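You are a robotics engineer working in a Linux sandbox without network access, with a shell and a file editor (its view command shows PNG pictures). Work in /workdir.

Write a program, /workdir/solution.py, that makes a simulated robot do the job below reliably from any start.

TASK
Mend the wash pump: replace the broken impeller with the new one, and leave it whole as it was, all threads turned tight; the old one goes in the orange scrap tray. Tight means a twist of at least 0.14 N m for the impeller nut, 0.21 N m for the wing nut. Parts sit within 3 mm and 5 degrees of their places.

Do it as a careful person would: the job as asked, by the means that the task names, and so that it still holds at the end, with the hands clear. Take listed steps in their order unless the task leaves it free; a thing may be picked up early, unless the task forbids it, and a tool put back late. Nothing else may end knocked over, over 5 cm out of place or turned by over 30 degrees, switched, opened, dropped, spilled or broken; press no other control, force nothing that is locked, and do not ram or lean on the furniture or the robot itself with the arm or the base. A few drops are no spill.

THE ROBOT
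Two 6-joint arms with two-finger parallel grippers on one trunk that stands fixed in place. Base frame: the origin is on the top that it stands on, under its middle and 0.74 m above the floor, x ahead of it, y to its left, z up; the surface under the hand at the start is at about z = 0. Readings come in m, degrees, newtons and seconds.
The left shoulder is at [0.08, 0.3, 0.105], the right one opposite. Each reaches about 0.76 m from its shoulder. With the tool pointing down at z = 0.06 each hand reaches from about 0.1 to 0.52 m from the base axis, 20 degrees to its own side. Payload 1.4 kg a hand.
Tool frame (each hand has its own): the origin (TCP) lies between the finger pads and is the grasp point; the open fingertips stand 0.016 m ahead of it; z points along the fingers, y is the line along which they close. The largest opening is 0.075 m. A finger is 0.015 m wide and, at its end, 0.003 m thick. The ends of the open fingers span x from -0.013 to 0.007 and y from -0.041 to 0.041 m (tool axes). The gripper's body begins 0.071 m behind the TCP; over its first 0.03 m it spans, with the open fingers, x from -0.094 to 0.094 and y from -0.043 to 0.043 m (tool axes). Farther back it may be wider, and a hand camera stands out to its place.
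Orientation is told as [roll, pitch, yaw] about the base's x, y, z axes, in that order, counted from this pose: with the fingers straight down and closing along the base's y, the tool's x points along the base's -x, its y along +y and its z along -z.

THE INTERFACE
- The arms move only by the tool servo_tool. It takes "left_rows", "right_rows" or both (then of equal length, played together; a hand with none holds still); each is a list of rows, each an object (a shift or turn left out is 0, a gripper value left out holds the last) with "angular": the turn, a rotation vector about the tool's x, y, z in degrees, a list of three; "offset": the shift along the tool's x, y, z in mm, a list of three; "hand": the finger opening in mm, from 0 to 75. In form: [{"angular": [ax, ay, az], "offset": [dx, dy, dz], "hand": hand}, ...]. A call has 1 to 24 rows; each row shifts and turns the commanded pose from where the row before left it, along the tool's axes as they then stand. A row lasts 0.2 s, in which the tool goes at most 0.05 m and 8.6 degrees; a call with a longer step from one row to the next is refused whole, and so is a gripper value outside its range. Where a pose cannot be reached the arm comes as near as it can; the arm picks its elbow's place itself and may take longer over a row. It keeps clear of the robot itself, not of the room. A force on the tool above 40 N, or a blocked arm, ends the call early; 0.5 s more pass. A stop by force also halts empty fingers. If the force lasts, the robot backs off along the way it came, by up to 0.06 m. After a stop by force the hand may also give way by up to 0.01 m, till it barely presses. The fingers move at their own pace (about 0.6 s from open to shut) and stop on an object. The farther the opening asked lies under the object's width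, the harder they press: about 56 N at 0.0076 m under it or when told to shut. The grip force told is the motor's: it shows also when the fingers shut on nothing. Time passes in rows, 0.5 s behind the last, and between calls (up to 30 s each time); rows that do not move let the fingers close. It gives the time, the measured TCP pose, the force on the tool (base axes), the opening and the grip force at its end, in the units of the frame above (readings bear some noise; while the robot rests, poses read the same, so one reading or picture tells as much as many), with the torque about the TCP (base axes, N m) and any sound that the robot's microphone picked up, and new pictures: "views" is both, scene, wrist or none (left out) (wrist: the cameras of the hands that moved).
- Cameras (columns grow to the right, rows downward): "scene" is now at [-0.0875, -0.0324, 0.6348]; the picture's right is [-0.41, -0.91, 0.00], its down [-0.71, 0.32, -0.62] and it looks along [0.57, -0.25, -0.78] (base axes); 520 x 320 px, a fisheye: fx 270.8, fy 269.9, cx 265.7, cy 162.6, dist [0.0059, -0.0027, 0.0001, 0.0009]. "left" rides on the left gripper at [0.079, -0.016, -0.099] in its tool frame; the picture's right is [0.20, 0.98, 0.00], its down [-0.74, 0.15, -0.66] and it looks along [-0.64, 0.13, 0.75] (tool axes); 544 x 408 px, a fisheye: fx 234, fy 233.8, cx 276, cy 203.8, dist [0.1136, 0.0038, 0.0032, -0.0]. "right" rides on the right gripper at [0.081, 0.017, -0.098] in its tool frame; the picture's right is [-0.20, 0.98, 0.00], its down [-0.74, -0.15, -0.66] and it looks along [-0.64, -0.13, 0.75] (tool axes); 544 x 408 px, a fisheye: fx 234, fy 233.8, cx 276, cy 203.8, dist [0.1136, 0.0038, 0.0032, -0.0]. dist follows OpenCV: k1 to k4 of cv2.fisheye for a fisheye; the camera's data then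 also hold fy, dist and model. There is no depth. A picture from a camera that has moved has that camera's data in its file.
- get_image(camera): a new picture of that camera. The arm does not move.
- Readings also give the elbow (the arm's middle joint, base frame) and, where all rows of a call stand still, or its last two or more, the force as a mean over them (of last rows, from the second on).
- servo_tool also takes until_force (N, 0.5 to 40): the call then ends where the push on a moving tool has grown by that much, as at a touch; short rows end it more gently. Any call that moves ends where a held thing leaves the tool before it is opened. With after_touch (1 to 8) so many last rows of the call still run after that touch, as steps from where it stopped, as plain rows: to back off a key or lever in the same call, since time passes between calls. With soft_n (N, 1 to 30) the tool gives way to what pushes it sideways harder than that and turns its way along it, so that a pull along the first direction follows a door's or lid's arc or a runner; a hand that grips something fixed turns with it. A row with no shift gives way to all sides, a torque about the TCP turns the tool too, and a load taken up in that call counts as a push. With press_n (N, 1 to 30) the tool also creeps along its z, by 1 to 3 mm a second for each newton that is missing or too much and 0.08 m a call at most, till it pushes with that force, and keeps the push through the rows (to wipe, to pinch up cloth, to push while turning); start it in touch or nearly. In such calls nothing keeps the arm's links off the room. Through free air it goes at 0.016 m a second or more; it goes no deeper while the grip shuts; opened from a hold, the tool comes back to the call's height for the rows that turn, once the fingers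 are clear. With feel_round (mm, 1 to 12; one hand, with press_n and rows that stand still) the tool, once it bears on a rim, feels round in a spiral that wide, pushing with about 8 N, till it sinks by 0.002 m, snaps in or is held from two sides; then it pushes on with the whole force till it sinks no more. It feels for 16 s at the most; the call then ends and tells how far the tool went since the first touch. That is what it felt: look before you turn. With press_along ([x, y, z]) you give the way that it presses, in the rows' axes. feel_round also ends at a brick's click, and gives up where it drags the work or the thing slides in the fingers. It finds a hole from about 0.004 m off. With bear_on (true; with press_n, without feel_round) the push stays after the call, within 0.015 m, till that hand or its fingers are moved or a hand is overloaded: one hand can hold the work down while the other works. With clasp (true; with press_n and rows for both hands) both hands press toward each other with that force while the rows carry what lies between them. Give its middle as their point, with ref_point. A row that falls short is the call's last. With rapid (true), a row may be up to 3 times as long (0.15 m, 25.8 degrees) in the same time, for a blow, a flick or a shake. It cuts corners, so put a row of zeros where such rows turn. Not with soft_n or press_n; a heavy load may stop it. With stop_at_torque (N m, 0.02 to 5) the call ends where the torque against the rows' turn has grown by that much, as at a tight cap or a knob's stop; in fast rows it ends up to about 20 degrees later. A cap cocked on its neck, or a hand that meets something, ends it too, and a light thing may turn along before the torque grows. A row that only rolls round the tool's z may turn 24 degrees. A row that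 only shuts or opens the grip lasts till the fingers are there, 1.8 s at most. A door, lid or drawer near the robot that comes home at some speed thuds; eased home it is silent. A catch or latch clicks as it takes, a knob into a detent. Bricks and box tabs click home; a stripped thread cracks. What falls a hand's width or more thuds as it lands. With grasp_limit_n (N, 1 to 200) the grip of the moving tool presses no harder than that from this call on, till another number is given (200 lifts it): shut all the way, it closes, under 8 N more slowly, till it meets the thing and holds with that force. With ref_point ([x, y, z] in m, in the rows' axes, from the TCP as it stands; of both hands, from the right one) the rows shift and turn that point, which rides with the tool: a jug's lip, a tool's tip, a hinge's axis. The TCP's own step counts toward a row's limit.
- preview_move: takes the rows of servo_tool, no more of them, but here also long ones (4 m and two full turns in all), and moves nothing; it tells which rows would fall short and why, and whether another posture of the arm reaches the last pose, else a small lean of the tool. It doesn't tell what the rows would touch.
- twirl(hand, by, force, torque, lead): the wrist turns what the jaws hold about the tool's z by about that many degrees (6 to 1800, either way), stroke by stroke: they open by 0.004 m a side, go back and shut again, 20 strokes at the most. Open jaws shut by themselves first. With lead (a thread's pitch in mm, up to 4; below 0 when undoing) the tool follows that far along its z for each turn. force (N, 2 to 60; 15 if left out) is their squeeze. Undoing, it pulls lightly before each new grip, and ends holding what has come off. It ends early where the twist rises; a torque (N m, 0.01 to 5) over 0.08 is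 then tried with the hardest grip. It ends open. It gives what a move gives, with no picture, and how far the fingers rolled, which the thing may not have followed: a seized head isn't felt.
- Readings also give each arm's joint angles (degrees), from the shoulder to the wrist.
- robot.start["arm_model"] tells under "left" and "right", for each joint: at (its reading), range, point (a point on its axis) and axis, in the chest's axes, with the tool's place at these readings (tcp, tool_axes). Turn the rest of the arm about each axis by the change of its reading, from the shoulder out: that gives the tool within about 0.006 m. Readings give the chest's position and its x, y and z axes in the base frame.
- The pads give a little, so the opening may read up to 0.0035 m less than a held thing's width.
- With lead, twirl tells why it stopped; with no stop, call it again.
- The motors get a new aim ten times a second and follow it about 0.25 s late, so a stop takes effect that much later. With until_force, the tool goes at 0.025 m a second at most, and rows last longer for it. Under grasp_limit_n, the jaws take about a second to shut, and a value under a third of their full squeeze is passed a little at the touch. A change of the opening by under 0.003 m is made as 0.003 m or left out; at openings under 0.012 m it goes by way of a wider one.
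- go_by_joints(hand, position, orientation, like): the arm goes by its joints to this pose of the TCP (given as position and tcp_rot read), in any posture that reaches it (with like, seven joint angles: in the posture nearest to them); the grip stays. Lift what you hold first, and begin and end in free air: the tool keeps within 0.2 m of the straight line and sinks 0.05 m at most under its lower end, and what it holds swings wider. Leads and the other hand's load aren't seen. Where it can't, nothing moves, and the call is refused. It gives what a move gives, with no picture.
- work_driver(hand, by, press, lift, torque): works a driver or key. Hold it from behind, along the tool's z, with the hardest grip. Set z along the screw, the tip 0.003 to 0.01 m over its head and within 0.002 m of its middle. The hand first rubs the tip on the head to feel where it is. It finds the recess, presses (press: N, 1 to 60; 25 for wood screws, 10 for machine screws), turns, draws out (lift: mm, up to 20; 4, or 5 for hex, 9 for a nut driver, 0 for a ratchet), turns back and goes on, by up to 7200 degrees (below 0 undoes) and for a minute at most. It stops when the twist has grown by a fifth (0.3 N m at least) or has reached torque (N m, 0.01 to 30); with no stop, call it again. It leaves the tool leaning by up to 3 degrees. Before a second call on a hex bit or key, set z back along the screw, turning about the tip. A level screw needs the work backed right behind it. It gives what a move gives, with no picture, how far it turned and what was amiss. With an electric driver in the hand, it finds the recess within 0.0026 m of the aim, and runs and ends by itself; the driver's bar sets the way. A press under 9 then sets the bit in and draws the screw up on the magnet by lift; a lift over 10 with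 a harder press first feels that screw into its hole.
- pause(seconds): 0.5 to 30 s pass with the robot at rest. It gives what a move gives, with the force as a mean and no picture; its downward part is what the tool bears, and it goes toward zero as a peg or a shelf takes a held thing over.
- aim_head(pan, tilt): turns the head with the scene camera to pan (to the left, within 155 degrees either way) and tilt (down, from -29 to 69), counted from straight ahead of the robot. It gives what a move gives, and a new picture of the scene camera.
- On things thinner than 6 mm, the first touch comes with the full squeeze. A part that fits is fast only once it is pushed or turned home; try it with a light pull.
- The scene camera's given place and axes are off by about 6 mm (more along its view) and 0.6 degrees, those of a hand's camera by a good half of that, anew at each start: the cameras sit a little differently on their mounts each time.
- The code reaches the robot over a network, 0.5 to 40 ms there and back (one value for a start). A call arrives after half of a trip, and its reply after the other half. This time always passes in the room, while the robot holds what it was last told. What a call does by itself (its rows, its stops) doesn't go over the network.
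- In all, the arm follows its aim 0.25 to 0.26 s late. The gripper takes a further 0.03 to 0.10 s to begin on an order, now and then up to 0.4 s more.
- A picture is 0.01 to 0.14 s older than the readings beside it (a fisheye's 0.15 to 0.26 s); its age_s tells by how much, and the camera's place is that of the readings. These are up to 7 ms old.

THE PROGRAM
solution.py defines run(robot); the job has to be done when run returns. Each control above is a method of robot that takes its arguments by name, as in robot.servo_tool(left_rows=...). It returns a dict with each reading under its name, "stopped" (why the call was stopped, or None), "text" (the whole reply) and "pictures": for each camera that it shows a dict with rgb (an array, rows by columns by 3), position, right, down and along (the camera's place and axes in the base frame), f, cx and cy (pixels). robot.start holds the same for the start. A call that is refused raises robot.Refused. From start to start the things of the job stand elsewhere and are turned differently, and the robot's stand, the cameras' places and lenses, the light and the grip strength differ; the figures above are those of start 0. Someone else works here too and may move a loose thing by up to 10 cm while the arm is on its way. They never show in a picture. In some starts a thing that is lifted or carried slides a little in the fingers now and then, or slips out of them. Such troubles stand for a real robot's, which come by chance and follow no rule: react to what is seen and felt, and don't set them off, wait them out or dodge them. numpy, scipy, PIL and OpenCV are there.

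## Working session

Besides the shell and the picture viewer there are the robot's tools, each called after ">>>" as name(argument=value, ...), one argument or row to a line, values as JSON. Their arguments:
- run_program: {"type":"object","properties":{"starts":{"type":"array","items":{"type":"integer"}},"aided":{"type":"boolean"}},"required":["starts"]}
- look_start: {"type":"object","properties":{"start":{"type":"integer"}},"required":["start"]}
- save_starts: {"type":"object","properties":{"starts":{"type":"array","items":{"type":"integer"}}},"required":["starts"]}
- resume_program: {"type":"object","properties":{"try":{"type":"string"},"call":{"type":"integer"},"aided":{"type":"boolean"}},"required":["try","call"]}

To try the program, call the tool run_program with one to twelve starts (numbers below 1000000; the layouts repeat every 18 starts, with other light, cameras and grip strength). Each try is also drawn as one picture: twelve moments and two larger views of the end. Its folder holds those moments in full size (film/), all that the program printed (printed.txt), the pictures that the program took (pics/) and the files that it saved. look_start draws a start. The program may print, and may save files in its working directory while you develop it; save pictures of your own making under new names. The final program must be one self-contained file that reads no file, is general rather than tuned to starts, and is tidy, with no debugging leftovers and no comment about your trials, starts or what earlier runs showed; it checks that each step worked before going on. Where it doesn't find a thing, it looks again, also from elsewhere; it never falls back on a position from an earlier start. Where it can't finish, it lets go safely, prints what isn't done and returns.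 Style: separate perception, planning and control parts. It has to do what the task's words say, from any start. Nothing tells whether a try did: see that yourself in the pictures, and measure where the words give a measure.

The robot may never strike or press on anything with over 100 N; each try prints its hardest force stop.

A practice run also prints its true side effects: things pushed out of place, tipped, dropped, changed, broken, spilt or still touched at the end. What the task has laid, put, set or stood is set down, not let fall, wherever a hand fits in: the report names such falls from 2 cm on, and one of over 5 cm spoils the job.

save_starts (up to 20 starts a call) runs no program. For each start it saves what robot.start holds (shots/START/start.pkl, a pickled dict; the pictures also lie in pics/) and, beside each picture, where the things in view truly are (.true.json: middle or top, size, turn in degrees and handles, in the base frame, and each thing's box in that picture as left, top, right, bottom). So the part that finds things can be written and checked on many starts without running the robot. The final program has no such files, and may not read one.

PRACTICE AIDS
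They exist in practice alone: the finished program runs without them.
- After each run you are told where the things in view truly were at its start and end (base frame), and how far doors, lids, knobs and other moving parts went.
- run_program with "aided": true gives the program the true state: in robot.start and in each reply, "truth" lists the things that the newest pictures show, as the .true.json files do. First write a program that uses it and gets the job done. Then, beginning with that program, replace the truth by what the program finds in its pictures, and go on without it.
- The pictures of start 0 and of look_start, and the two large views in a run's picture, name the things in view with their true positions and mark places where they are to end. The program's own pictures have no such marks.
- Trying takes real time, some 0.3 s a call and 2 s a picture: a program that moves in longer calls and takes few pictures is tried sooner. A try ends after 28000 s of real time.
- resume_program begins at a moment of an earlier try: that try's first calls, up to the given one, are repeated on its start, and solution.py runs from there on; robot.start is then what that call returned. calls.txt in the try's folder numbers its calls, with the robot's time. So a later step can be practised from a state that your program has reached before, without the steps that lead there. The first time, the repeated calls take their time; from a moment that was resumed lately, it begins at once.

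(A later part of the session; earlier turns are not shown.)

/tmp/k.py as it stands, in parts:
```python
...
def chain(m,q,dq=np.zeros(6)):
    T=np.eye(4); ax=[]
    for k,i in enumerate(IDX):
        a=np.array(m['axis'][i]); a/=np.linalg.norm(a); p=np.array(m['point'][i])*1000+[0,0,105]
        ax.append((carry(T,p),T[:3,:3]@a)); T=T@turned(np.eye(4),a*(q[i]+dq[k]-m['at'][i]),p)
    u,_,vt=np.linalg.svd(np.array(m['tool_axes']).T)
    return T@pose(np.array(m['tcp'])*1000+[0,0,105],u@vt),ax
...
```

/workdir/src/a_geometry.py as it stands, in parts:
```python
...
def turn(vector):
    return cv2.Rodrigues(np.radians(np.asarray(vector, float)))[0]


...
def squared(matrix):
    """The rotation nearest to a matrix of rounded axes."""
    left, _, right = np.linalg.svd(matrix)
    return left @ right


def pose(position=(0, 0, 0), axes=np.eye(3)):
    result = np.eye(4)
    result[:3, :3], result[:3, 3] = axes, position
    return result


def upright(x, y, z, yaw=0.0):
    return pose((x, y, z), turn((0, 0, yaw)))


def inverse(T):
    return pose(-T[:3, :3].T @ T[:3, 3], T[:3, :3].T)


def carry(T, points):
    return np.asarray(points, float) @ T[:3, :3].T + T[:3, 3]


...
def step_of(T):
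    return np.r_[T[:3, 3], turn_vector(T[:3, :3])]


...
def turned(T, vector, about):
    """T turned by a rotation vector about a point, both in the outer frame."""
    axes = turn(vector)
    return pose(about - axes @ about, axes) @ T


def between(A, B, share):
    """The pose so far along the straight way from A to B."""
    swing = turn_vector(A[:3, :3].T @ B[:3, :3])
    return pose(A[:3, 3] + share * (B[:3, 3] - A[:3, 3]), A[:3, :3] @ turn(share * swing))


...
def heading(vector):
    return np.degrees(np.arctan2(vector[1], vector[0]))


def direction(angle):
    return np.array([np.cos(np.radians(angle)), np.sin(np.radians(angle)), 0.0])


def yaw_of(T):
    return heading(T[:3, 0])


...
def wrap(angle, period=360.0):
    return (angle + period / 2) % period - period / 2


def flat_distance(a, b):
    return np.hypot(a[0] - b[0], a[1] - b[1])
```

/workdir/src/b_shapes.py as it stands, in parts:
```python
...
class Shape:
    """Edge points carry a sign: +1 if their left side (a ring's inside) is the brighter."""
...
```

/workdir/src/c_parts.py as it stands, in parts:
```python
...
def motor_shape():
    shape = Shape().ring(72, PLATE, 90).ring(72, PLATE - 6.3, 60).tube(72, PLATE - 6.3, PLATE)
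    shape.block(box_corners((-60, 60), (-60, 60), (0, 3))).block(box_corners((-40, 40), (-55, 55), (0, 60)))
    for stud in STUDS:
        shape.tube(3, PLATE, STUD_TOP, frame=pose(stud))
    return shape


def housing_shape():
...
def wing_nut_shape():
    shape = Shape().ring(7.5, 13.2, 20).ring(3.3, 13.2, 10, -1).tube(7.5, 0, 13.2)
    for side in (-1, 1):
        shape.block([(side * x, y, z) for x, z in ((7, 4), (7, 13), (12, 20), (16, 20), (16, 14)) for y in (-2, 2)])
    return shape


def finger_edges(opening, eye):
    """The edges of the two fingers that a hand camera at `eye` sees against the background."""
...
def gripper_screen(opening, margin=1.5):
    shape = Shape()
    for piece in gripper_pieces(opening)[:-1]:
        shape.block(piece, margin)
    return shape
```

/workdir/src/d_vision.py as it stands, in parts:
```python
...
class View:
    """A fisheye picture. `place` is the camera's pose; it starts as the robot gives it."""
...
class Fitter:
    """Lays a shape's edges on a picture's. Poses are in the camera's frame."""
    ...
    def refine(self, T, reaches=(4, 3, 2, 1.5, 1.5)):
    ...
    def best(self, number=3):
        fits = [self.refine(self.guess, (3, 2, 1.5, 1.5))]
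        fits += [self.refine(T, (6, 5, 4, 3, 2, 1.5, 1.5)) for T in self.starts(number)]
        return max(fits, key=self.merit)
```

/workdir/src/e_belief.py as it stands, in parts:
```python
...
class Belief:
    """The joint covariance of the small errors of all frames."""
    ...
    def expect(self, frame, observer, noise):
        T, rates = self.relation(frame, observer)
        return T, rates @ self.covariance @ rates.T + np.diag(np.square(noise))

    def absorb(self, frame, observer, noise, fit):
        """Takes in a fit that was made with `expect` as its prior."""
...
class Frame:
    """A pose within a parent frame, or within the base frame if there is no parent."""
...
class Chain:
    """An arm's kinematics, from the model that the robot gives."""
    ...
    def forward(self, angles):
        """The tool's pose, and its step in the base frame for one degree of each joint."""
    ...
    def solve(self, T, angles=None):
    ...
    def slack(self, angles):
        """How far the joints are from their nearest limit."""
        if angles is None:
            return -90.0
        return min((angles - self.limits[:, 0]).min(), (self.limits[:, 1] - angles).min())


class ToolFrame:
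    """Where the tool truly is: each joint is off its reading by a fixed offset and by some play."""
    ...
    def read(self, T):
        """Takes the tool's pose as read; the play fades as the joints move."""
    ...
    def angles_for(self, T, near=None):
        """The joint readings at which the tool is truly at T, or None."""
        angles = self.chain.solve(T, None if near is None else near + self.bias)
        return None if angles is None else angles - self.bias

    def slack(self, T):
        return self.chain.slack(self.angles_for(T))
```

```bash
cd /workdir; cat > src/g_hand.py <<'EOF'
# ======================================================================================
# Control: one arm with its gripper and camera. Poses are true ones, not readings.
# ======================================================================================

class Trouble(Exception):
    """A step did not work out."""


class Hand:
    MOST_ROWS = 24

    def __init__(self, robot, side, belief):
        start = robot.start
        chest = pose(np.array(start['chest position']) * 1000, squared(np.array(start['chest axes'], float).T))
        self.robot, self.side = robot, side
        self.chain = Chain(start['arm_model'][side], chest)
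        self.tool = ToolFrame(belief, self.chain)
        self.note(start)
        self.aim = self.reading
        self.mount = inverse(self.reading) @ View(start['pictures'][side]).given
        self.camera = Frame(belief, self.tool, self.mount, (3, 3, 4.5, 0.4, 0.4, 0.4))
        self.load = None
        self.at_rest = True

    def note(self, reply):
        def value(name):
            return np.array(reply[f'{self.side}_{name}'], float)

        axes = Rotation.from_euler('xyz', value('tcp_rot'), degrees=True).as_matrix() @ TOOL_DOWN
        self.reply, self.reading = reply, pose(value('position') * 1000, axes)
        self.force = value('mean force' if f'{self.side}_mean force' in reply else 'wrist_force')
        self.torque, self.opening, self.squeeze = value('wrist_torque'), value('opening') * 1000, value('grasp_force')
        self.tool.read(self.reading)

    @property
    def place(self):
        return self.tool.place

    @property
    def aimed(self):
        """The true pose that the arm was last sent to."""
        return self.chain.forward(self.chain.solve(self.aim, self.tool.angles) + self.tool.bias)[0]

    def bearing(self, point):
        return heading(point - self.chain.points[0])

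    def play(self, rows, **options):
        """Sends rows; tells whether they all ran."""
        for first in range(0, len(rows), self.MOST_ROWS):
            rows_now = {f'{self.side}_rows': rows[first:first + self.MOST_ROWS]}
            self.note(self.robot.servo_tool(**rows_now, **options))
            if self.reply['stopped'] or 'out of reach' in self.reply['text']:
                self.aim, self.at_rest = self.reading, False
                return False
        self.at_rest = len(rows) > 1 and not rows[-1] and not rows[-2]
        return True

    def rows_along(self, readings, pace=30.0, swing=8.0):
        rows = []
        for goal in readings:
            start = self.aim
            distance, angle = gap(start, goal)
            count = max(1, int(np.ceil(distance / pace - 1e-6)), int(np.ceil(angle / swing - 1e-6)))
            for number in range(count):
                following = between(start, goal, (number + 1) / count)
                step = step_of(inverse(self.aim) @ following)
                rows.append({'offset': step[:3].tolist(), 'angular': step[3:].tolist()})
                self.aim = following
        return rows

    def readings_for(self, poses):
        readings, angles = [], self.tool.angles
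        for T in poses:
            angles = self.tool.angles_for(T, angles)
            if self.chain.slack(angles) < -1.5:
                raise Trouble(f'the {self.side} arm cannot reach there')
            readings.append(self.chain.forward(angles)[0])
        return readings

    def follow(self, poses, pace=30.0, swing=8.0, opening=None, rest=2, **options):
        rows = self.rows_along(self.readings_for(poses), pace, swing)
        if opening is not None:
            rows[0]['hand'] = float(opening)
        return self.play(rows + [{}] * rest, **options)

    def move(self, T, pace=30.0, **options):
        """Goes straight to a pose."""
        start = self.aimed
        distance, angle = gap(start, T)
        count = int(np.ceil(max(distance / 30, angle / 7.5, 0.01)))
        return self.follow([between(start, T, (n + 1) / count) for n in range(count)], pace, **options)

    def swing(self, waypoints, opening=None):
        """Goes through joint angles, each leg straight in the joints."""
        readings, start = [], self.chain.solve(self.aim, self.tool.angles)
        for goal in waypoints:
            distance, angle = gap(self.chain.forward(start)[0], self.chain.forward(goal)[0])
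            count = int(np.ceil(max(distance / 27, angle / 7.3, np.abs(goal - start).max() / 9, 0.01)))
            readings += [self.chain.forward(start + (goal - start) * (n + 1) / count)[0] for n in range(count)]
            start = goal
        rows = self.rows_along(readings, 40.0, 8.5)
        if opening is not None:
            rows[0]['hand'] = float(opening)
        return self.play(rows + [{}] * 2)

    def settle(self, tolerance=0.5, tries=3):
        """Makes up for what friction leaves between the aim and the reading."""
        for _ in range(tries):
            miss = step_of(inverse(self.reading) @ self.aim)
            if np.linalg.norm(miss[:3]) < tolerance and np.linalg.norm(miss[3:]) < tolerance:
                break
            miss = np.clip(miss, -5, 5)
            self.play([{'offset': miss[:3].tolist(), 'angular': miss[3:].tolist()}, {}, {}])

    def grip(self, opening, limit=None):
        options = {} if limit is None else {'grasp_limit_n': limit}
        self.play([{'hand': float(opening)}, {}, {}], **options)

    def look(self):
        if not self.at_rest:
            self.play([{}, {}])
        reply = self.robot.get_image(camera=self.side)
        view = View(reply['pictures'][self.side])
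        self.reading = view.given @ inverse(self.mount)
        self.tool.read(self.reading)
        view.place = self.camera.place
        return view


EOF
cat > dev/lab.py <<'EOF'

# ---------------------------------------------------------------- dev helpers
import pickle, time
np.set_printoptions(precision=2, suppress=True, linewidth=200)
LOG=[]
class Spy:
    """wraps the robot: logs every call"""
    def __init__(s, robot):
        s.robot=robot; s.start=robot.start; s.Refused=robot.Refused; s.truth={}; s.n=0; s.tag=''; s.last=robot.start; s.note('start',{},robot.start)
    def note(s,name,kw,r):
        s.last=r
        if r.get('truth'): s.truth=r['truth']
        LOG.append(dict(n=s.n,name=name,kw=kw,tag=s.tag,r={k:v for k,v in r.items()}))
        for l in r.get('text','').split('\n'):
            if any(w in l for w in ('sound','heard','stopped','short','left the','thud','click','crack')): print('   !',s.n,l)
        if r.get('stopped'): print('   ! stopped',s.n,r['stopped'])
    def __getattr__(s,name):
        f=getattr(s.robot,name)
        def g(**kw):
            r=f(**kw); s.n+=1; s.note(name,kw,r); return r
        return g
    def things(s,name): return [t for t in s.truth if t['name']==name]
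    def near(s,name,p):
        ts=s.things(name)
        if not ts: return None
        t=min(ts,key=lambda t:flat_distance(np.array(t['centre'])*1000,p))
        return f"{name} c{np.array(t['centre'])*1000} yaw {t['yaw']} tilt {t.get('tilt')} z{np.array(t['foot_top_z'])*1000}"
def dump(): pickle.dump(LOG,open('log.pkl','wb'))
def show(h,tag=''):
    T=h.place; e=step_of(inverse(h.reading)@h.aim); R=h.reading[:3,:3]
    print(f"#{h.robot.n} [{h.reply['t']:.1f}] {tag} {h.side[0]} p{T[:3,3]} yaw {heading(-T[:3,0]):.1f} lag{R@e[:3]}{R@e[3:]} F{h.force} T{h.torque} open {h.opening:.1f} gf {h.squeeze} q{h.tool.angles.round(0)}")
def down(p,yaw): return pose(p,turn((0,0,yaw))@TOOL_DOWN)
def leaned(h,T,lean):
    return turned(T,lean*direction(h.bearing(T[:3,3])-90),T[:3,3])
def reach(h,T,margin=2):
    for lean in range(0,45,2):
        if h.tool.slack(leaned(h,T,lean))>=margin: return leaned(h,T,lean)
    raise Trouble('no reach')
def goq(h,*Ts,opening=None): return h.swing([h.tool.angles_for(reach(h,T)) for T in Ts],opening)
NOISE=(0.15,0.15,0.15,0.08,0.08,0.12)
def see(h,view,frame,shape,others=(),need=0.5,yaws=(0,),absorb=True):
    B=frame.belief
    screen=Shape().add(gripper_screen(h.opening,2.5),inverse(h.camera.T))
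    for f,s in others: screen.add(s,inverse(h.camera.place)@f.place,False)
    T,C=B.expect(frame,h.camera,NOISE)
    F=Fitter(view,shape,T,C,screen); fit=F.best()
    for y in yaws[1:]:
        F2=Fitter(view,shape,T@upright(0,0,0,y),C,screen); f2=F2.best()
        if f2.support>fit.support: fit=F.refine(f2.T,(2,1.5))
    d=step_of(inverse(T)@fit.T)
    print(f'   see sup {fit.support:.2f} n {fit.count} d{d} sd{np.sqrt(np.diag(C))}')
    if fit.support>need and absorb: B.absorb(frame,h.camera,NOISE,fit); view.place=h.camera.place
    return fit
def see_fingers(h):
    B=h.camera.belief; view=h.look(); N=(0.1,0.1,0.1,0.05,0.05,0.05)
    T,C=B.expect(h.tool,h.camera,N); F=Fitter(view,finger_edges(h.opening,h.mount[:3,3]),T,C); fit=F.best(5)
    print(f'   fingers sup {fit.support:.2f} n {fit.count} d{step_of(inverse(T)@fit.T)}')
    if fit.support>0.5: B.absorb(h.tool,h.camera,N,fit)
    print('   mount',step_of(h.camera.T@inverse(h.mount)), h.camera.T[:3,3]-h.mount[:3,3])
def pump_shape(nuts=(0,1,2),housing=True):
    s=motor_shape()
    if housing: s.add(housing_shape(),pose((0,0,PLATE)))
    for k in nuts: s.add(wing_nut_shape(),upright(*(STUDS[k]+(PLATE+EAR)*UP),90))
    return s
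def calibrate(h,pump,shape,fingers=True):
    c=pump.position*[1,1,0]; b=h.bearing(c); u=direction(b)
    sg=1 if h.side=='left' else -1
    if fingers:
        goq(h,down((300,sg*280,170),0))
        for o in (15,45,75): h.grip(o); see_fingers(h)
    for k,(a,z,yaw) in enumerate([(-20,190,0),(-10,175,-80),(-20,165,0),(-10,175,80),(-40,185,30)]):
        goq(h,down(c+a*u+z*UP,b+yaw)); show(h,'cal'); see(h,h.look(),pump,shape,yaws=(0,-5,5) if k==0 else (0,))
        print('   dq',h.tool.errors[:6],'pump',pump.position,yaw_of(pump.place))
EOF
cat > dev/t4.py <<'EOF'
def run(robot):
    robot=Spy(robot); B=Belief(); R=Hand(robot,'right',B); L=Hand(robot,'left',B)
    try:
        t=robot.things('wash pump motor')[0]
        pump=Frame(B,None,upright(t['centre'][0]*1000,t['centre'][1]*1000,BOARD,t['yaw']+90),(5,5,.5,.1,.1,2))
        S=pump_shape(); calibrate(R,pump,S)
        h=R; k=2
        stud=lambda z: carry(pump.place,STUDS[k])*[1,1,0]+z*UP
        b=h.bearing(stud(0)); wing=yaw_of(pump.place)+90
        y0=b-90+wrap(wing-(b-90),180)
        if y0-b<-112: y0+=180
        print('bearing',b,'y0',y0)
        if y0-b>-70: y0=b-100
        goq(h,down(stud(158),y0),opening=44); see(h,h.look(),pump,S)
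        z=131
        h.move(down(stud(z),y0),pace=8); show(h,'down'); see(h,h.look(),pump,S); h.move(down(stud(z),y0)); h.settle(); show(h,'set')
        for stroke in range(4):
            h.grip(0,20); show(h,'grip'); h.look(); print(robot.near('wing nut',stud(0)))
            for part in range(3):
                h.follow([down(stud(z+(part*8+n+1)/24*.5),y0+(part*8+n+1)*7.5) for n in range(8)]); show(h,'turn'); print(robot.near('wing nut',stud(0)))
            z+=.5; h.look(); print(robot.near('wing nut',stud(0)),robot.near('wash pump motor',stud(0)))
            h.grip(44); show(h,'open'); see(h,h.look(),pump,pump_shape((0,1)))
            h.follow([down(stud(z),y0+180-(n+1)*8.18) for n in range(22)],swing=8.5); show(h,'back'); see(h,h.look(),pump,pump_shape((0,1)))
            h.move(down(stud(z),y0)); h.settle()
    finally: dump()
EOF
cat > mk.sh <<'EOF'
#!/bin/bash
# dev build: sources + given dev files
cd /workdir; cat src/*.py "$@" > solution.py; python3 -m py_compile solution.py && wc -l solution.py
EOF
chmod +x mk.sh; ./mk.sh dev/lab.py dev/t4.py
```

```text
928 solution.py
```

```bash
cd /workdir; cat > dev/t4.py <<'EOF'
def run(robot):
    robot=Spy(robot); B=Belief(); R=Hand(robot,'right',B); L=Hand(robot,'left',B)
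    try:
        t=robot.things('wash pump motor')[0]
        pump=Frame(B,None,upright(t['centre'][0]*1000,t['centre'][1]*1000,BOARD,t['yaw']+90),(5,5,.5,.1,.1,2))
        S=pump_shape(); calibrate(R,pump,S)
        h=R; k=2
        stud=lambda z: carry(pump.place,STUDS[k])*[1,1,0]+z*UP
        b=h.bearing(stud(0)); wing=yaw_of(pump.place)+90
        y0=b-10+wrap(wing-(b-10),180)
        print('bearing',b,'y0',y0)
        goq(h,down(stud(158),y0),opening=44); see(h,h.look(),pump,S)
        z=131
        h.move(down(stud(z),y0),pace=8); show(h,'down'); see(h,h.look(),pump,S); h.move(down(stud(z),y0)); h.settle(); show(h,'set')
        for stroke in range(4):
            h.grip(0,20); show(h,'grip'); h.look(); print(robot.near('wing nut',stud(0)))
            span=b+90-y0
            for part in range(3):
                h.follow([down(stud(z+(part*8+n+1)/24*span/360),y0+(part*8+n+1)*span/24) for n in range(8)]); show(h,'turn'); print(robot.near('wing nut',stud(0)))
            z+=span/360; h.look(); print(robot.near('wing nut',stud(0)),robot.near('wash pump motor',stud(0)))
            h.grip(44); show(h,'open'); see(h,h.look(),pump,pump_shape((0,1)))
            y0=b-90
            h.follow([down(stud(z),y0+180-(n+1)*180/22) for n in range(22)],swing=8.5); show(h,'back'); see(h,h.look(),pump,pump_shape((0,1)))
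            h.move(down(stud(z),y0)); h.settle()
    finally: dump()
EOF
./mk.sh dev/lab.py dev/t4.py
```

```text
928 solution.py
```

>>> run_program(
  starts=[1],
  aided=true,
)

```text
start 1: the program ran to its end; ended at 111 s after 74 calls; force stops 0; side effects: none; picture: runs/005_start1/film.png
truly, at the start (base frame, m): new impeller middle [0.136, -0.203, 0.015], turned -54.0 degrees; guide ring middle [0.26, 0.0, 0.091], turned -90.0 degrees; pump housing middle [0.253, 0.0, 0.104], turned -90.0 degrees; wing nut middle [0.32, 0.0, 0.12], turned -90.0 degrees; wing nut middle [0.226, 0.049, 0.12], turned -90.0 degrees; wing nut middle [0.226, -0.049, 0.12], turned -90.0 degrees; scrap top [0.25, -0.31, 0.012], turned -90.0 degrees; orange scrap tray middle [0.25, -0.31, 0.019], turned -90.0 degrees; teal t-shirt middle [0.311, -0.567, 0.032], its own corners (two of the hem, then the upper outer ends) [[0.315, -0.646, 0.001], [0.307, -0.574, 0.001], [0.409, -0.518, 0.001], [0.234, -0.622, 0.001]], the middle of its top edge [0.333, -0.483, 0.005], 21% lying open; wash pump motor middle [0.26, 0.0, 0.065], turned -90.0 degrees; green parts board middle [0.27, 0.0, 0.004], turned -90.0 degrees; pump leaflet middle [0.595, 0.0, 0.133], turned -90.0 degrees
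truly, at the end (base frame, m): new impeller middle [0.136, -0.203, 0.015], turned -54.0 degrees; guide ring middle [0.26, 0.0, 0.091], turned -90.0 degrees; pump housing middle [0.254, 0.0, 0.104], turned -90.0 degrees; impeller nut middle [0.26, 0.0, 0.099], turned -90.0 degrees; wing nut middle [0.32, 0.0, 0.12], turned -90.0 degrees; wing nut middle [0.226, 0.049, 0.12], turned -90.0 degrees; wing nut middle [0.226, -0.049, 0.122], turned 125.0 degrees; scrap top [0.25, -0.31, 0.012], turned -90.0 degrees; wash pump motor middle [0.26, 0.0, 0.065], turned -90.0 degrees; green parts board middle [0.27, 0.0, 0.004], turned -90.0 degrees; orange scrap tray middle [0.25, -0.31, 0.019], turned -90.0 degrees; pump leaflet middle [0.595, 0.0, 0.133], turned -90.0 degrees
11] yaw 145.1 lag[ 0.58  0.73 -0.02][0.26 0.11 0.87] F[-0.08 -0.75  1.48] T[ 0.03  0.02 -0.04] open 13.4 gf 17.0 q[ 64.   8.  94.  80.  90. -82.]
wing nut c[226. -49. 121.] yaw -56.0 tilt 0 z[111. 131.]
wing nut c[226. -49. 121.] yaw -56.0 tilt 0 z[111. 131.] wash pump motor c[260.   0.  65.] yaw -90.0 tilt 0 z[  8. 121.]
#56 [82.1] open r p[229.87 -48.64 131.24] yaw 145.0 lag[-0.02  0.23  0.88][-0.13  0.25  0.97] F[0.86 1.29 1.18] T[-0.02  0.02 -0.04] open 44.4 gf 0.1 q[ 63.   8.  94.  79.  90. -82.]
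   see sup 0.71 n 220 d[-0.94 -1.06 -0.06 -0.31 -0.03  0.24] sd[1.35 1.63 1.   0.28 0.25 0.27]
#58 [87.6] back r p[229.49 -49.69 131.55] yaw -33.7 lag[-0.83  0.38  0.58][-0.04  0.19 -0.15] F[0.45 0.92 0.47] T[ 0.04 -0.02 -0.02] open 44.4 gf 0.1 q[47.  8. 94. 80. 90. 80.]
   see sup 0.74 n 267 d[ 1.57 -1.32 -1.14 -0.19 -0.24 -0.15] sd[1.53 1.46 0.99 0.27 0.27 0.27]
#61 [92.0] grip r p[230.25 -49.02 131.86] yaw -34.1 lag[-0.62  0.25  0.26][0.08 0.15 0.02] F[-0.95 -0.42 -0.23] T[ 0.06 -0.08  0.05] open 13.4 gf 17.4 q[47.  8. 94. 80. 91. 80.]
wing nut c[226. -49. 121.] yaw -54.0 tilt 0 z[111. 131.]
#63 [94.5] turn r p[229.95 -47.66 132.4 ] yaw 24.9 lag[ 0.23 -1.52 -0.58][-0.44  0.16  0.91] F[ 0.47 -0.25  3.26] T[-0.01  0.05 -0.02] open 13.4 gf 16.6 q[51. 16. 84. 81. 90. 26.]
wing nut c[226. -49. 121.] yaw 4.0 tilt 0 z[111. 131.]
#64 [97.0] turn r p[229.54 -47.74 133.17] yaw 85.1 lag[ 0.22 -1.08 -0.73][-0.36 -0.02  0.83] F[1.13 2.55 4.32] T[ 0.05  0.03 -0.04] open 13.4 gf 16.7 q[ 59.  16.  84.  81.  90. -27.]
wing nut c[226. -49. 121.] yaw 64.0 tilt 0 z[111. 131.]
#65 [99.6] turn r p[228.81 -49.3  132.61] yaw 145.2 lag[ 0.81  0.51 -0.  ][ 0.02 -0.08  0.74] F[0.08 1.74 5.21] T[-0.03  0.13 -0.06] open 13.4 gf 16.7 q[ 64.   8.  94.  80.  90. -82.]
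wing nut c[226. -49. 122.] yaw 124.0 tilt 0 z[112. 132.]
wing nut c[226. -49. 122.] yaw 124.0 tilt 0 z[112. 132.] wash pump motor c[260.   0.  65.] yaw -90.0 tilt 0 z[  8. 121.]
#67 [101.3] open r p[228.61 -49.4  132.71] yaw 145.1 lag[ 1.01  0.61 -0.1 ][ 0.02 -0.08  0.84] F[ 0.07 -0.17  0.15] T[-0.02  0.03  0.01] open 44.4 gf 0.2 q[ 64.   8.  94.  80.  90. -82.]
   see sup 0.72 n 219 d[-1.3  -0.79 -0.26 -0.28  0.07  0.2 ] sd[1.34 1.61 0.98 0.28 0.25 0.27]
#69 [106.8] back r p[229.04 -50.39 131.88] yaw -33.7 lag[-0.72  0.96  0.72][ 0.    0.28 -0.19] F[1.35 1.76 0.82] T[-0.04  0.04  0.02] open 44.4 gf 0.0 q[47.  8. 94. 80. 91. 80.]
   see sup 0.73 n 271 d[ 0.84 -1.35 -1.19 -0.18 -0.2  -0.02] sd[1.5  1.44 0.98 0.27 0.26 0.27]
```

```bash
cd /workdir; cat runs/005_start1/printed.txt | head -90
```

```text
   fingers sup 0.77 n 96 d[4.02 2.97 2.81 0.64 0.14 0.13]
   mount [-4.02 -2.99 -2.78 -0.62 -0.14 -0.13] [-3.73 -4.25 -2.75]
   fingers sup 0.94 n 96 d[-0.36 -0.11  0.42  0.11 -0.03  0.09]
   mount [-3.7  -2.9  -3.21 -0.72 -0.12 -0.21] [-3.44 -4.45 -3.25]
   fingers sup 0.93 n 96 d[-0.02  0.03 -0.06 -0.02 -0.02 -0.05]
   mount [-3.69 -2.91 -3.16 -0.7  -0.1  -0.17] [-3.48 -4.36 -3.22]
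#8 [9.2] cal r p[248.  -17.  190.7] yaw 56.1 lag[ 0.91  0.35 -0.7 ][-0.16 -0.25  0.18] F[-1.88 -2.21 -1.88] T[-0.01  0.02  0.04] open 75.0 gf 0.0 q[56. 18. 67. 84. 90.  0.]
   see sup 0.76 n 317 d[ 4.73 -9.5  -0.11 -1.23  1.22  0.65] sd[18.83 20.36  9.9   2.98  2.73  3.37]
   dq [ 1.01 -0.45  0.71 -1.9   0.49  0.89] pump [266.94   1.9    8.06] 0.6990532957890939
#10 [12.9] cal r p[255.64  -8.38 174.34] yaw -23.0 lag[-1.17  0.03  0.65][ 0.13  0.11 -0.69] F[1.24 1.71 1.25] T[ 0.03 -0.06  0.04] open 75.0 gf 0.0 q[48. 16. 75. 85. 89. 71.]
   see sup 0.80 n 317 d[ 0.4  -2.45 -1.   -0.25 -0.37 -0.04] sd[2.51 1.99 1.15 0.38 0.36 0.37]
   dq [ 1.11 -0.24  0.35 -1.7   0.33  1.72] pump [265.97   2.36   8.08] -0.05417059016262055
#12 [16.4] cal r p[248.91 -17.31 164.37] yaw 56.0 lag[0.29 0.17 0.43][-0.08 -0.15  0.33] F[0.84 0.96 0.61] T[-0.01  0.01 -0.03] open 75.0 gf 0.0 q[55. 21. 70. 85. 90. -1.]
   see sup 0.76 n 261 d[-2.88  1.57  0.93  0.2   0.32  0.32] sd[1.71 1.84 0.99 0.32 0.3  0.32]
   dq [ 1.04 -0.23  0.41 -1.8   0.42  1.58] pump [266.02   2.46   8.09] 0.09311438941035734
#14 [19.6] cal r p[253.93  -8.69 175.01] yaw 136.1 lag[-0.44  0.74  0.24][-0.01 -0.18  0.4 ] F[0.24 0.58 0.48] T[ 0.   -0.02 -0.02] open 75.0 gf 0.0 q[ 62.  15.  75.  85.  90. -74.]
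   see sup 0.74 n 316 d[-0.05 -1.87  2.1  -0.52 -0.35  0.21] sd[1.66 2.1  1.01 0.32 0.31 0.3 ]
   dq [ 0.93 -0.91  1.45 -2.24  0.17  1.65] pump [264.31   0.55   8.11] -0.058669178592986905
#16 [22.1] cal r p[237.39 -34.59 185.37] yaw 87.2 lag[0.06 0.65 0.38][ 0.02 -0.24 -0.41] F[0.16 1.14 0.44] T[-0.01  0.04  0.02] open 75.0 gf 0.0 q[ 59.  12.  76.  84.  90. -28.]
   see sup 0.73 n 308 d[ 1.21 -0.68 -0.7  -0.08  0.02 -0.27] sd[1.5  1.67 0.94 0.28 0.25 0.28]
   dq [ 0.93 -0.79  1.26 -2.19  0.15  1.56] pump [264.8    1.01   8.11] -0.017688176598169462
bearing 55.9510902675878 y0 89.98231182340183
   see sup 0.71 n 259 d[-0.67 -0.96 -0.78 -0.2   0.2   0.  ] sd[0.82 0.94 0.63 0.19 0.18 0.22]
#20 [25.4] down r p[229.53 -49.56 132.73] yaw 89.9 lag[ 0.77  1.25 -1.86][-0.07  0.02  0.07] F[-0.49  0.17  0.86] T[-0.03  0.01 -0.04] open 44.0 gf 0.0 q[ 59.  16.  85.  81.  90. -31.]
   see sup 0.64 n 189 d[-0.49 -0.4  -0.12 -0.07  0.08  0.04] sd[0.77 1.01 0.61 0.2  0.18 0.2 ]
#25 [29.9] set r p[230.17 -47.27 130.26] yaw 90.0 lag[ 0.12 -0.8   0.72][ 0.12  0.07 -0.07] F[-0.19 -0.31 -0.03] T[-0.02 -0.01 -0.01] open 44.0 gf 0.0 q[ 59.  16.  85.  81.  90. -31.]
#26 [33.0] grip r p[230.39 -47.79 130.36] yaw 90.1 lag[-0.08 -0.3   0.62][ 0.02 -0.23 -0.16] F[-0.44 -0.16 -0.24] T[-0.04 -0.09  0.03] open 14.3 gf 15.9 q[ 59.  16.  85.  81.  90. -32.]
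wing nut c[226. -49. 120.] yaw -90.0 tilt 0 z[110. 130.]
#28 [35.6] turn r p[229.81 -48.68 129.76] yaw 108.5 lag[0.52 0.33 1.12][ 0.21 -0.47  0.1 ] F[-0.08  0.95  1.25] T[ 0.06 -0.12  0.02] open 13.4 gf 17.1 q[ 61.  14.  87.  81.  90. -48.]
wing nut c[226. -49. 120.] yaw -90.0 tilt 0 z[110. 130.]
#29 [38.1] turn r p[229.81 -49.02 129.59] yaw 126.8 lag[0.55 0.78 1.38][ 0.21 -0.56  0.48] F[0.8  1.6  1.97] T[ 0.05  0.09 -0.07] open 13.4 gf 16.7 q[ 62.  12.  90.  80.  89. -65.]
wing nut c[226. -49. 120.] yaw -75.0 tilt 0 z[110. 130.]
#30 [40.6] turn r p[229.86 -49.66 129.57] yaw 145.6 lag[0.51 1.48 1.47][ 0.06 -0.47  0.34] F[1.19 2.06 0.02] T[-0.05  0.09 -0.06] open 13.4 gf 16.7 q[ 63.   8.  94.  80.  89. -83.]
wing nut c[226. -49. 120.] yaw -56.0 tilt 0 z[110. 130.]
wing nut c[226. -49. 120.] yaw -56.0 tilt 0 z[110. 130.] wash pump motor c[260.   0.  65.] yaw -90.0 tilt 0 z[  8. 121.]
#32 [42.0] open r p[229.75 -49.26 129.78] yaw 145.7 lag[0.61 1.08 1.27][ 0.11 -0.39  0.24] F[ 0.26 -0.54 -0.81] T[ 0.    0.01 -0.03] open 44.4 gf 0.0 q[ 63.   8.  94.  80.  90. -83.]
   see sup 0.68 n 218 d[-1.66 -1.73 -0.16 -0.51  0.    0.33] sd[1.38 1.69 1.05 0.29 0.27 0.28]
#34 [47.4] back r p[228.99 -51.64 129.84] yaw -33.3 lag[-0.91  1.46  1.02][-0.03 -0.22 -0.57] F[0.41 0.71 0.39] T[-0.03  0.01  0.02] open 44.4 gf 0.0 q[47.  9. 94. 80. 90. 79.]
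   see sup 0.75 n 272 d[ 1.28 -2.37 -1.81 -0.38 -0.44 -0.04] sd[1.77 1.52 1.06 0.3  0.29 0.28]
#39 [54.0] grip r p[230.27 -48.3  131.2 ] yaw -34.2 lag[-0.24  0.14 -0.11][0.15 0.26 0.17] F[-0.1  -0.26  0.31] T[ 0.03 -0.03  0.  ] open 13.4 gf 16.7 q[47.  8. 94. 79. 91. 80.]
wing nut c[226. -49. 120.] yaw -54.0 tilt 0 z[110. 130.]
#41 [56.5] turn r p[230.02 -47.39 131.63] yaw 24.9 lag[ 0.47 -1.41 -0.89][-0.08  0.19  1.05] F[-1.08 -2.27  0.86] T[-0.02  0.02 -0.04] open 13.4 gf 16.9 q[52. 16. 84. 81. 90. 26.]
wing nut c[226. -49. 120.] yaw 4.0 tilt 0 z[110. 130.]
#42 [59.1] turn r p[229.34 -47.94 132.48] yaw 85.0 lag[ 0.79 -0.27 -1.06][-0.3   0.25  0.99] F[0.83 2.48 4.74] T[ 0.05  0.07 -0.06] open 13.4 gf 16.9 q[ 59.  16.  84.  81.  90. -27.]
wing nut c[226. -49. 120.] yaw 64.0 tilt 0 z[110. 130.]
#43 [61.6] turn r p[229.69 -49.43 132.26] yaw 144.8 lag[ 0.33  1.32 -0.67][ 0.29 -0.08  1.19] F[-0.16  1.65  3.9 ] T[ 0.06  0.06 -0.04] open 13.4 gf 17.1 q[ 63.   9.  94.  80.  90. -82.]
wing nut c[226. -49. 121.] yaw 124.0 tilt 0 z[111. 131.]
wing nut c[226. -49. 121.] yaw 124.0 tilt 0 z[111. 131.] wash pump motor c[260.   0.  65.] yaw -90.0 tilt 0 z[  8. 121.]
#45 [63.3] open r p[229.49 -49.63 132.35] yaw 144.8 lag[ 0.53  1.52 -0.77][ 0.37 -0.14  1.19] F[0.23 0.05 0.14] T[ 0.02 -0.02  0.  ] open 44.4 gf 0.1 q[ 63.   9.  93.  80.  90. -82.]
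   see sup 0.72 n 220 d[-0.82 -1.99 -0.18 -0.47  0.02  0.16] sd[1.4  1.69 1.02 0.29 0.26 0.27]
#47 [68.8] back r p[229.84 -49.68 130.78] yaw -33.8 lag[-1.02  0.21  0.78][-0.09  0.23 -0.13] F[0.71 1.23 0.54] T[-0.01  0.01 -0.02] open 44.4 gf 0.1 q[47.  8. 94. 80. 90. 80.]
   see sup 0.73 n 268 d[ 1.3  -2.17 -1.62 -0.29 -0.28 -0.09] sd[1.59 1.48 1.01 0.28 0.27 0.27]
#50 [73.2] grip r p[229.93 -47.95 131.55] yaw -34.1 lag[-0.11 -0.45  0.07][-0.02  0.15  0.  ] F[-0.43 -0.3  -0.09] T[-0.02  0.03  0.02] open 13.3 gf 16.8 q[47.  8. 94. 79. 91. 80.]
wing nut c[226. -49. 121.] yaw 126.0 tilt 0 z[111. 131.]
#52 [75.7] turn r p[229.77 -47.72 131.68] yaw 25.0 lag[ 0.61 -1.43 -0.47][-0.57 -0.04  0.9 ] F[-1.57 -1.77  0.83] T[-0.02  0.02 -0.07] open 13.4 gf 16.9 q[51. 16. 85. 81. 90. 26.]
wing nut c[226. -49. 121.] yaw -175.0 tilt 0 z[111. 131.]
#53 [78.2] turn r p[229.49 -47.87 132.57] yaw 85.2 lag[ 0.51 -0.65 -0.68][-0.03 -0.07  0.77] F[1.33 1.99 4.14] T[ 0.04  0.02 -0.04] open 13.4 gf 16.7 q[ 59.  16.  84.  82.  90. -27.]
wing nut c[226. -49. 121.] yaw -116.0 tilt 0 z[111. 131.]
#54 [80.8] turn r p[229.27 -49.15 132.11] yaw 145.1 lag[ 0.58  0.73 -0.02][0.26 0.11 0.87] F[-0.08 -0.75  1.48] T[ 0.03  0.02 -0.04] open 13.4 gf 17.0 q[ 64.   8.  94.  80.  90. -82.]
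wing nut c[226. -49. 121.] yaw -56.0 tilt 0 z[111. 131.]
wing nut c[226. -49. 121.] yaw -56.0 tilt 0 z[111. 131.] wash pump motor c[260.   0.  65.] yaw -90.0 tilt 0 z[  8. 121.]
#56 [82.1] open r p[229.87 -48.64 131.24] yaw 145.0 lag[-0.02  0.23  0.88][-0.13  0.25  0.97] F[0.86 1.29 1.18] T[-0.02  0.02 -0.04] open 44.4 gf 0.1 q[ 63.   8.  94.  79.  90. -82.]
   see sup 0.71 n 220 d[-0.94 -1.06 -0.06 -0.31 -0.03  0.24] sd[1.35 1.63 1.   0.28 0.25 0.27]
#58 [87.6] back r p[229.49 -49.69 131.55] yaw -33.7 lag[-0.83  0.38  0.58][-0.04  0.19 -0.15] F[0.45 0.92 0.47] T[ 0.04 -0.02 -0.02] open 44.4 gf 0.1 q[47.  8. 94. 80. 90. 80.]
   see sup 0.74 n 267 d[ 1.57 -1.32 -1.14 -0.19 -0.24 -0.15] sd[1.53 1.46 0.99 0.27 0.27 0.27]
#61 [92.0] grip r p[230.25 -49.02 131.86] yaw -34.1 lag[-0.62  0.25  0.26][0.08 0.15 0.02] F[-0.95 -0.42 -0.23] T[ 0.06 -0.08  0.05] open 13.4 gf 17.4 q[47.  8. 94. 80. 91. 80.]
wing nut c[226. -49. 121.] yaw -54.0 tilt 0 z[111. 131.]
#63 [94.5] turn r p[229.95 -47.66 132.4 ] yaw 24.9 lag[ 0.23 -1.52 -0.58][-0.44  0.16  0.91] F[ 0.47 -0.25  3.26] T[-0.01  0.05 -0.02] open 13.4 gf 16.6 q[51. 16. 84. 81. 90. 26.]
wing nut c[226. -49. 121.] yaw 4.0 tilt 0 z[111. 131.]
#64 [97.0] turn r p[229.54 -47.74 133.17] yaw 85.1 lag[ 0.22 -1.08 -0.73][-0.36 -0.02  0.83] F[1.13 2.55 4.32] T[ 0.05  0.03 -0.04] open 13.4 gf 16.7 q[ 59.  16.  84.  81.  90. -27.]
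wing nut c[226. -49. 121.] yaw 64.0 tilt 0 z[111. 131.]
#65 [99.6] turn r p[228.81 -49.3  132.61] yaw 145.2 lag[ 0.81  0.51 -0.  ][ 0.02 -0.08  0.74] F[0.08 1.74 5.21] T[-0.03  0.13 -0.06] open 13.4 gf 16.7 q[ 64.   8.  94.  80.  90. -82.]
wing nut c[226. -49. 122.] yaw 124.0 tilt 0 z[112. 132.]
wing nut c[226. -49. 122.] yaw 124.0 tilt 0 z[112. 132.] wash pump motor c[260.   0.  65.] yaw -90.0 tilt 0 z[  8. 121.]
#67 [101.3] open r p[228.61 -49.4  132.71] yaw 145.1 lag[ 1.01  0.61 -0.1 ][ 0.02 -0.08  0.84] F[ 0.07 -0.17  0.15] T[-0.02  0.03  0.01] open 44.4 gf 0.2 q[ 64.   8.  94.  80.  90. -82.]
   see sup 0.72 n 219 d[-1.3  -0.79 -0.26 -0.28  0.07  0.2 ] sd[1.34 1.61 0.98 0.28 0.25 0.27]
#69 [106.8] back r p[229.04 -50.39 131.88] yaw -33.7 lag[-0.72  0.96  0.72][ 0.    0.28 -0.19] F[1.35 1.76 0.82] T[-0.04  0.04  0.02] open 44.4 gf 0.0 q[47.  8. 94. 80. 91. 80.]
   see sup 0.73 n 271 d[ 0.84 -1.35 -1.19 -0.18 -0.2  -0.02] sd[1.5  1.44 0.98 0.27 0.26 0.27]
```

```bash
cd /workdir; python3 - <<'EOF'
p='dev/lab.py'; s=open(p).read()
a=s.index('class Spy:'); b=s.index('    def things(s')
s=s[:a]+'''class Spy:
    """wraps the robot: logs every call; replays the first calls of an earlier try"""
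    def __init__(s, robot, replay=None, upto=0):
        s.old=pickle.load(open(f'/workdir/runs/{replay}/log.pkl','rb'))[:upto+1] if replay else []
        s.robot=robot; s.start=s.old[0]['r'] if replay else robot.start; s.Refused=robot.Refused; s.truth={}; s.n=0; s.tag=''; s.wall=0; s.note('start',{},s.start)
    @property
    def live(s): return s.n+1>=len(s.old)
    def note(s,name,kw,r):
        s.last=r
        if r.get('truth'): s.truth=r['truth']
        LOG.append(dict(n=s.n,name=name,kw=kw,tag=s.tag,r={k:v for k,v in r.items()}))
        for l in r.get('text','').split('\\n'):
            if not l.startswith(('t:','left_','right_','chest','head pan','left joints','right joints')) and l: print('   !',s.n,l[:300])
        if r.get('stopped'): print('   ! stopped',s.n,r['stopped'])
    def __getattr__(s,name):
        def g(**kw):
            if not s.live:
                e=s.old[s.n+1]; assert e['name']==name,(s.n,e['name'],name); r=e['r']
                if s.n+2==len(s.old): print('=========== live from here')
            else:
                t0=time.time(); r=getattr(s.robot,name)(**kw); s.wall+=time.time()-t0
            s.n+=1; s.note(name,kw,r); return r
        return g
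'''+s[b:]
s=s.replace('''[{h.reply['t']:.1f}]''','''[{h.reply['t']:.1f} w{h.robot.wall:.0f}]''')
open(p,'w').write(s)
s=open('dev/t4.py').read()
s=s.replace('Spy(robot)',"Spy(robot,'005_start1',74)")
s=s.replace('''    finally''','''        for stroke in range(24):
            rows=[{'hand':11.0}]
            rows+=h.rows_along(h.readings_for([down(stud(z+(n+1)/16),y0+(n+1)*22.5) for n in range(8)]),40,25)+[{}]
            z+=.5
            if stroke%2:
                h.play(rows,rapid=True); show(h,'turned'); print(robot.near('wing nut',stud(0)))
                h.move(down(stud(z+4),y0+180)); show(h,'pull'); print(robot.near('wing nut',stud(0)),robot.near('wash pump motor',stud(0)))
                if h.place[2,3]>z+3 and h.force[2]>-2: h.look(); break
                rows=h.rows_along(h.readings_for([down(stud(z),y0+180)]))+[{}]
            rows+=[{'hand':42.0}]
            rows+=h.rows_along(h.readings_for([down(stud(z),y0+180-(n+1)*22.5) for n in range(8)]),40,25)+[{}]
            h.play(rows,rapid=True,**({} if stroke else {'grasp_limit_n':200})); show(h,'stroke'); print(robot.near('wing nut',stud(0)))
    finally''')
open('dev/t5.py','w').write(s)
EOF
./mk.sh dev/lab.py dev/t5.py; tail -3 runs/005_start1/calls.txt
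```

```text
947 solution.py
72 109.2 s servo_tool
73 110.3 s servo_tool
74 111.4 s servo_tool
```

>>> resume_program(
  try="005_start1",
  call=74,
  aided=true,
)

```text
start 1: the program ran to its end; ended at 171 s after 20 calls; force stops 0; side effects: wp wing2 is still touched; picture: runs/006_start1/film.png
truly, at the start (base frame, m): new impeller middle [0.136, -0.203, 0.015], turned -54.0 degrees; guide ring middle [0.26, 0.0, 0.091], turned -90.0 degrees; pump housing middle [0.253, 0.0, 0.104], turned -90.0 degrees; wing nut middle [0.32, 0.0, 0.12], turned -90.0 degrees; wing nut middle [0.226, 0.049, 0.12], turned -90.0 degrees; wing nut middle [0.226, -0.049, 0.12], turned -90.0 degrees; scrap top [0.25, -0.31, 0.012], turned -90.0 degrees; orange scrap tray middle [0.25, -0.31, 0.019], turned -90.0 degrees; teal t-shirt middle [0.311, -0.567, 0.032], its own corners (two of the hem, then the upper outer ends) [[0.315, -0.646, 0.001], [0.307, -0.574, 0.001], [0.409, -0.518, 0.001], [0.234, -0.622, 0.001]], the middle of its top edge [0.333, -0.483, 0.005], 21% lying open; wash pump motor middle [0.26, 0.0, 0.065], turned -90.0 degrees; green parts board middle [0.27, 0.0, 0.004], turned -90.0 degrees; pump leaflet middle [0.595, 0.0, 0.133], turned -90.0 degrees
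truly, at the end (base frame, m): new impeller middle [0.136, -0.203, 0.015], turned -54.0 degrees; guide ring middle [0.26, 0.0, 0.091], turned -90.0 degrees; pump housing middle [0.253, 0.0, 0.104], turned -90.0 degrees; impeller nut middle [0.26, 0.0, 0.099], turned -90.0 degrees; wing nut middle [0.32, 0.0, 0.12], turned -90.0 degrees; wing nut middle [0.226, 0.049, 0.12], turned -90.0 degrees; wing nut middle [0.225, -0.049, 0.129], turned 126.0 degrees; scrap top [0.25, -0.31, 0.012], turned -90.0 degrees; wash pump motor middle [0.26, 0.0, 0.065], turned -90.0 degrees; green parts board middle [0.27, 0.0, 0.004], turned -90.0 degrees; orange scrap tray middle [0.25, -0.31, 0.019], turned -90.0 degrees; pump leaflet middle [0.595, 0.0, 0.133], turned -90.0 degrees
3  0.08 -0.05] open 13.4 gf 16.2 q[ 64.   8.  93.  81.  91. -82.]
wing nut c[226. -49. 125.] yaw 124.0 tilt 0 z[115. 135.]
#85 [146.9 w59] pull r p[229.91 -50.76 136.69] yaw 145.1 lag[-0.57  1.74  2.89][0.65 0.53 0.88] F[  0.85  -3.65 -10.02] T[-0.09 -0.04 -0.01] open 13.4 gf 16.0 q[ 64.   8.  93.  81.  91. -82.]
wing nut c[226. -49. 125.] yaw 124.0 tilt 0 z[115. 135.] wash pump motor c[260.   0.  65.] yaw -90.0 tilt 0 z[  8. 121.]
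#86 [150.0 w62] stroke r p[229.22 -50.14 134.9 ] yaw -33.9 lag[0.15 1.13 0.7 ][ 0.38 -0.07 -0.14] F[1.8 1.4 0.9] T[0.   0.04 0.03] open 42.3 gf 0.0 q[47.  8. 93. 81. 91. 80.]
wing nut c[226. -49. 125.] yaw 124.0 tilt 0 z[115. 135.]
#87 [155.0 w67] stroke r p[228.7  -49.63 135.42] yaw -33.8 lag[0.65 0.63 0.7 ][ 0.35  0.07 -0.24] F[-0.3  0.6 -1. ] T[0.01 0.01 0.04] open 42.3 gf 0.0 q[47.  8. 93. 81. 91. 80.]
wing nut c[226. -49. 125.] yaw -57.0 tilt 0 z[115. 135.]
#88 [157.7 w73] turned r p[230.12 -50.65 137.31] yaw 145.1 lag[-0.76  1.65 -0.71][0.4  0.33 0.87] F[1.8 2.1 3.6] T[ 0.    0.02 -0.06] open 13.4 gf 16.0 q[ 64.   8.  93.  81.  91. -82.]
wing nut c[226. -49. 126.] yaw 124.0 tilt 0 z[116. 136.]
#89 [158.8 w75] pull r p[229.92 -50.65 137.7 ] yaw 145.1 lag[-0.57  1.63  2.89][0.57 0.22 0.88] F[  0.32  -3.67 -10.83] T[-0.04 -0.07 -0.05] open 13.4 gf 15.6 q[ 64.   9.  92.  81.  91. -82.]
wing nut c[226. -49. 126.] yaw 124.0 tilt 0 z[116. 136.] wash pump motor c[260.   0.  65.] yaw -90.0 tilt 0 z[  8. 121.]
#90 [161.9 w79] stroke r p[228.2  -49.74 135.71] yaw -34.0 lag[1.14 0.73 0.9 ][ 0.35  0.07 -0.04] F[1.3 1.7 0.3] T[-0.04  0.03  0.04] open 42.3 gf 0.1 q[47.  8. 93. 81. 91. 80.]
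wing nut c[226. -49. 126.] yaw 124.0 tilt 0 z[116. 136.]
#91 [166.9 w85] stroke r p[228.71 -50.03 136.21] yaw -33.8 lag[0.64 1.03 0.9 ][ 0.35  0.07 -0.24] F[-0.2 -0.3  0. ] T[-0.01 -0.02  0.01] open 42.3 gf 0.1 q[47.  8. 93. 81. 91. 80.]
wing nut c[226. -49. 126.] yaw -56.0 tilt 0 z[116. 136.]
#92 [169.6 w92] turned r p[230.41 -50.05 137.52] yaw 145.4 lag[-1.07  1.05  0.09][0.54 0.36 0.58] F[-0.5 -1.7  1.1] T[ 0.03 -0.01 -0.04] open 13.4 gf 16.2 q[ 64.   9.  92.  81.  91. -83.]
wing nut c[226. -49. 126.] yaw 126.0 tilt 1 z[116. 136.]
#93 [170.7 w95] pull r p[230.03 -50.54 140.81] yaw 145.4 lag[-0.68  1.53  0.79][0.54 0.36 0.58] F[-0.1  -1.42 -1.86] T[ 0.01 -0.06 -0.01] open 13.4 gf 16.7 q[ 64.   9.  92.  82.  91. -83.]
wing nut c[225. -49. 129.] yaw 126.0 tilt 1 z[119. 139.] wash pump motor c[260.   0.  65.] yaw -90.0 tilt 0 z[  8. 121.]
   ! 94 taken
```

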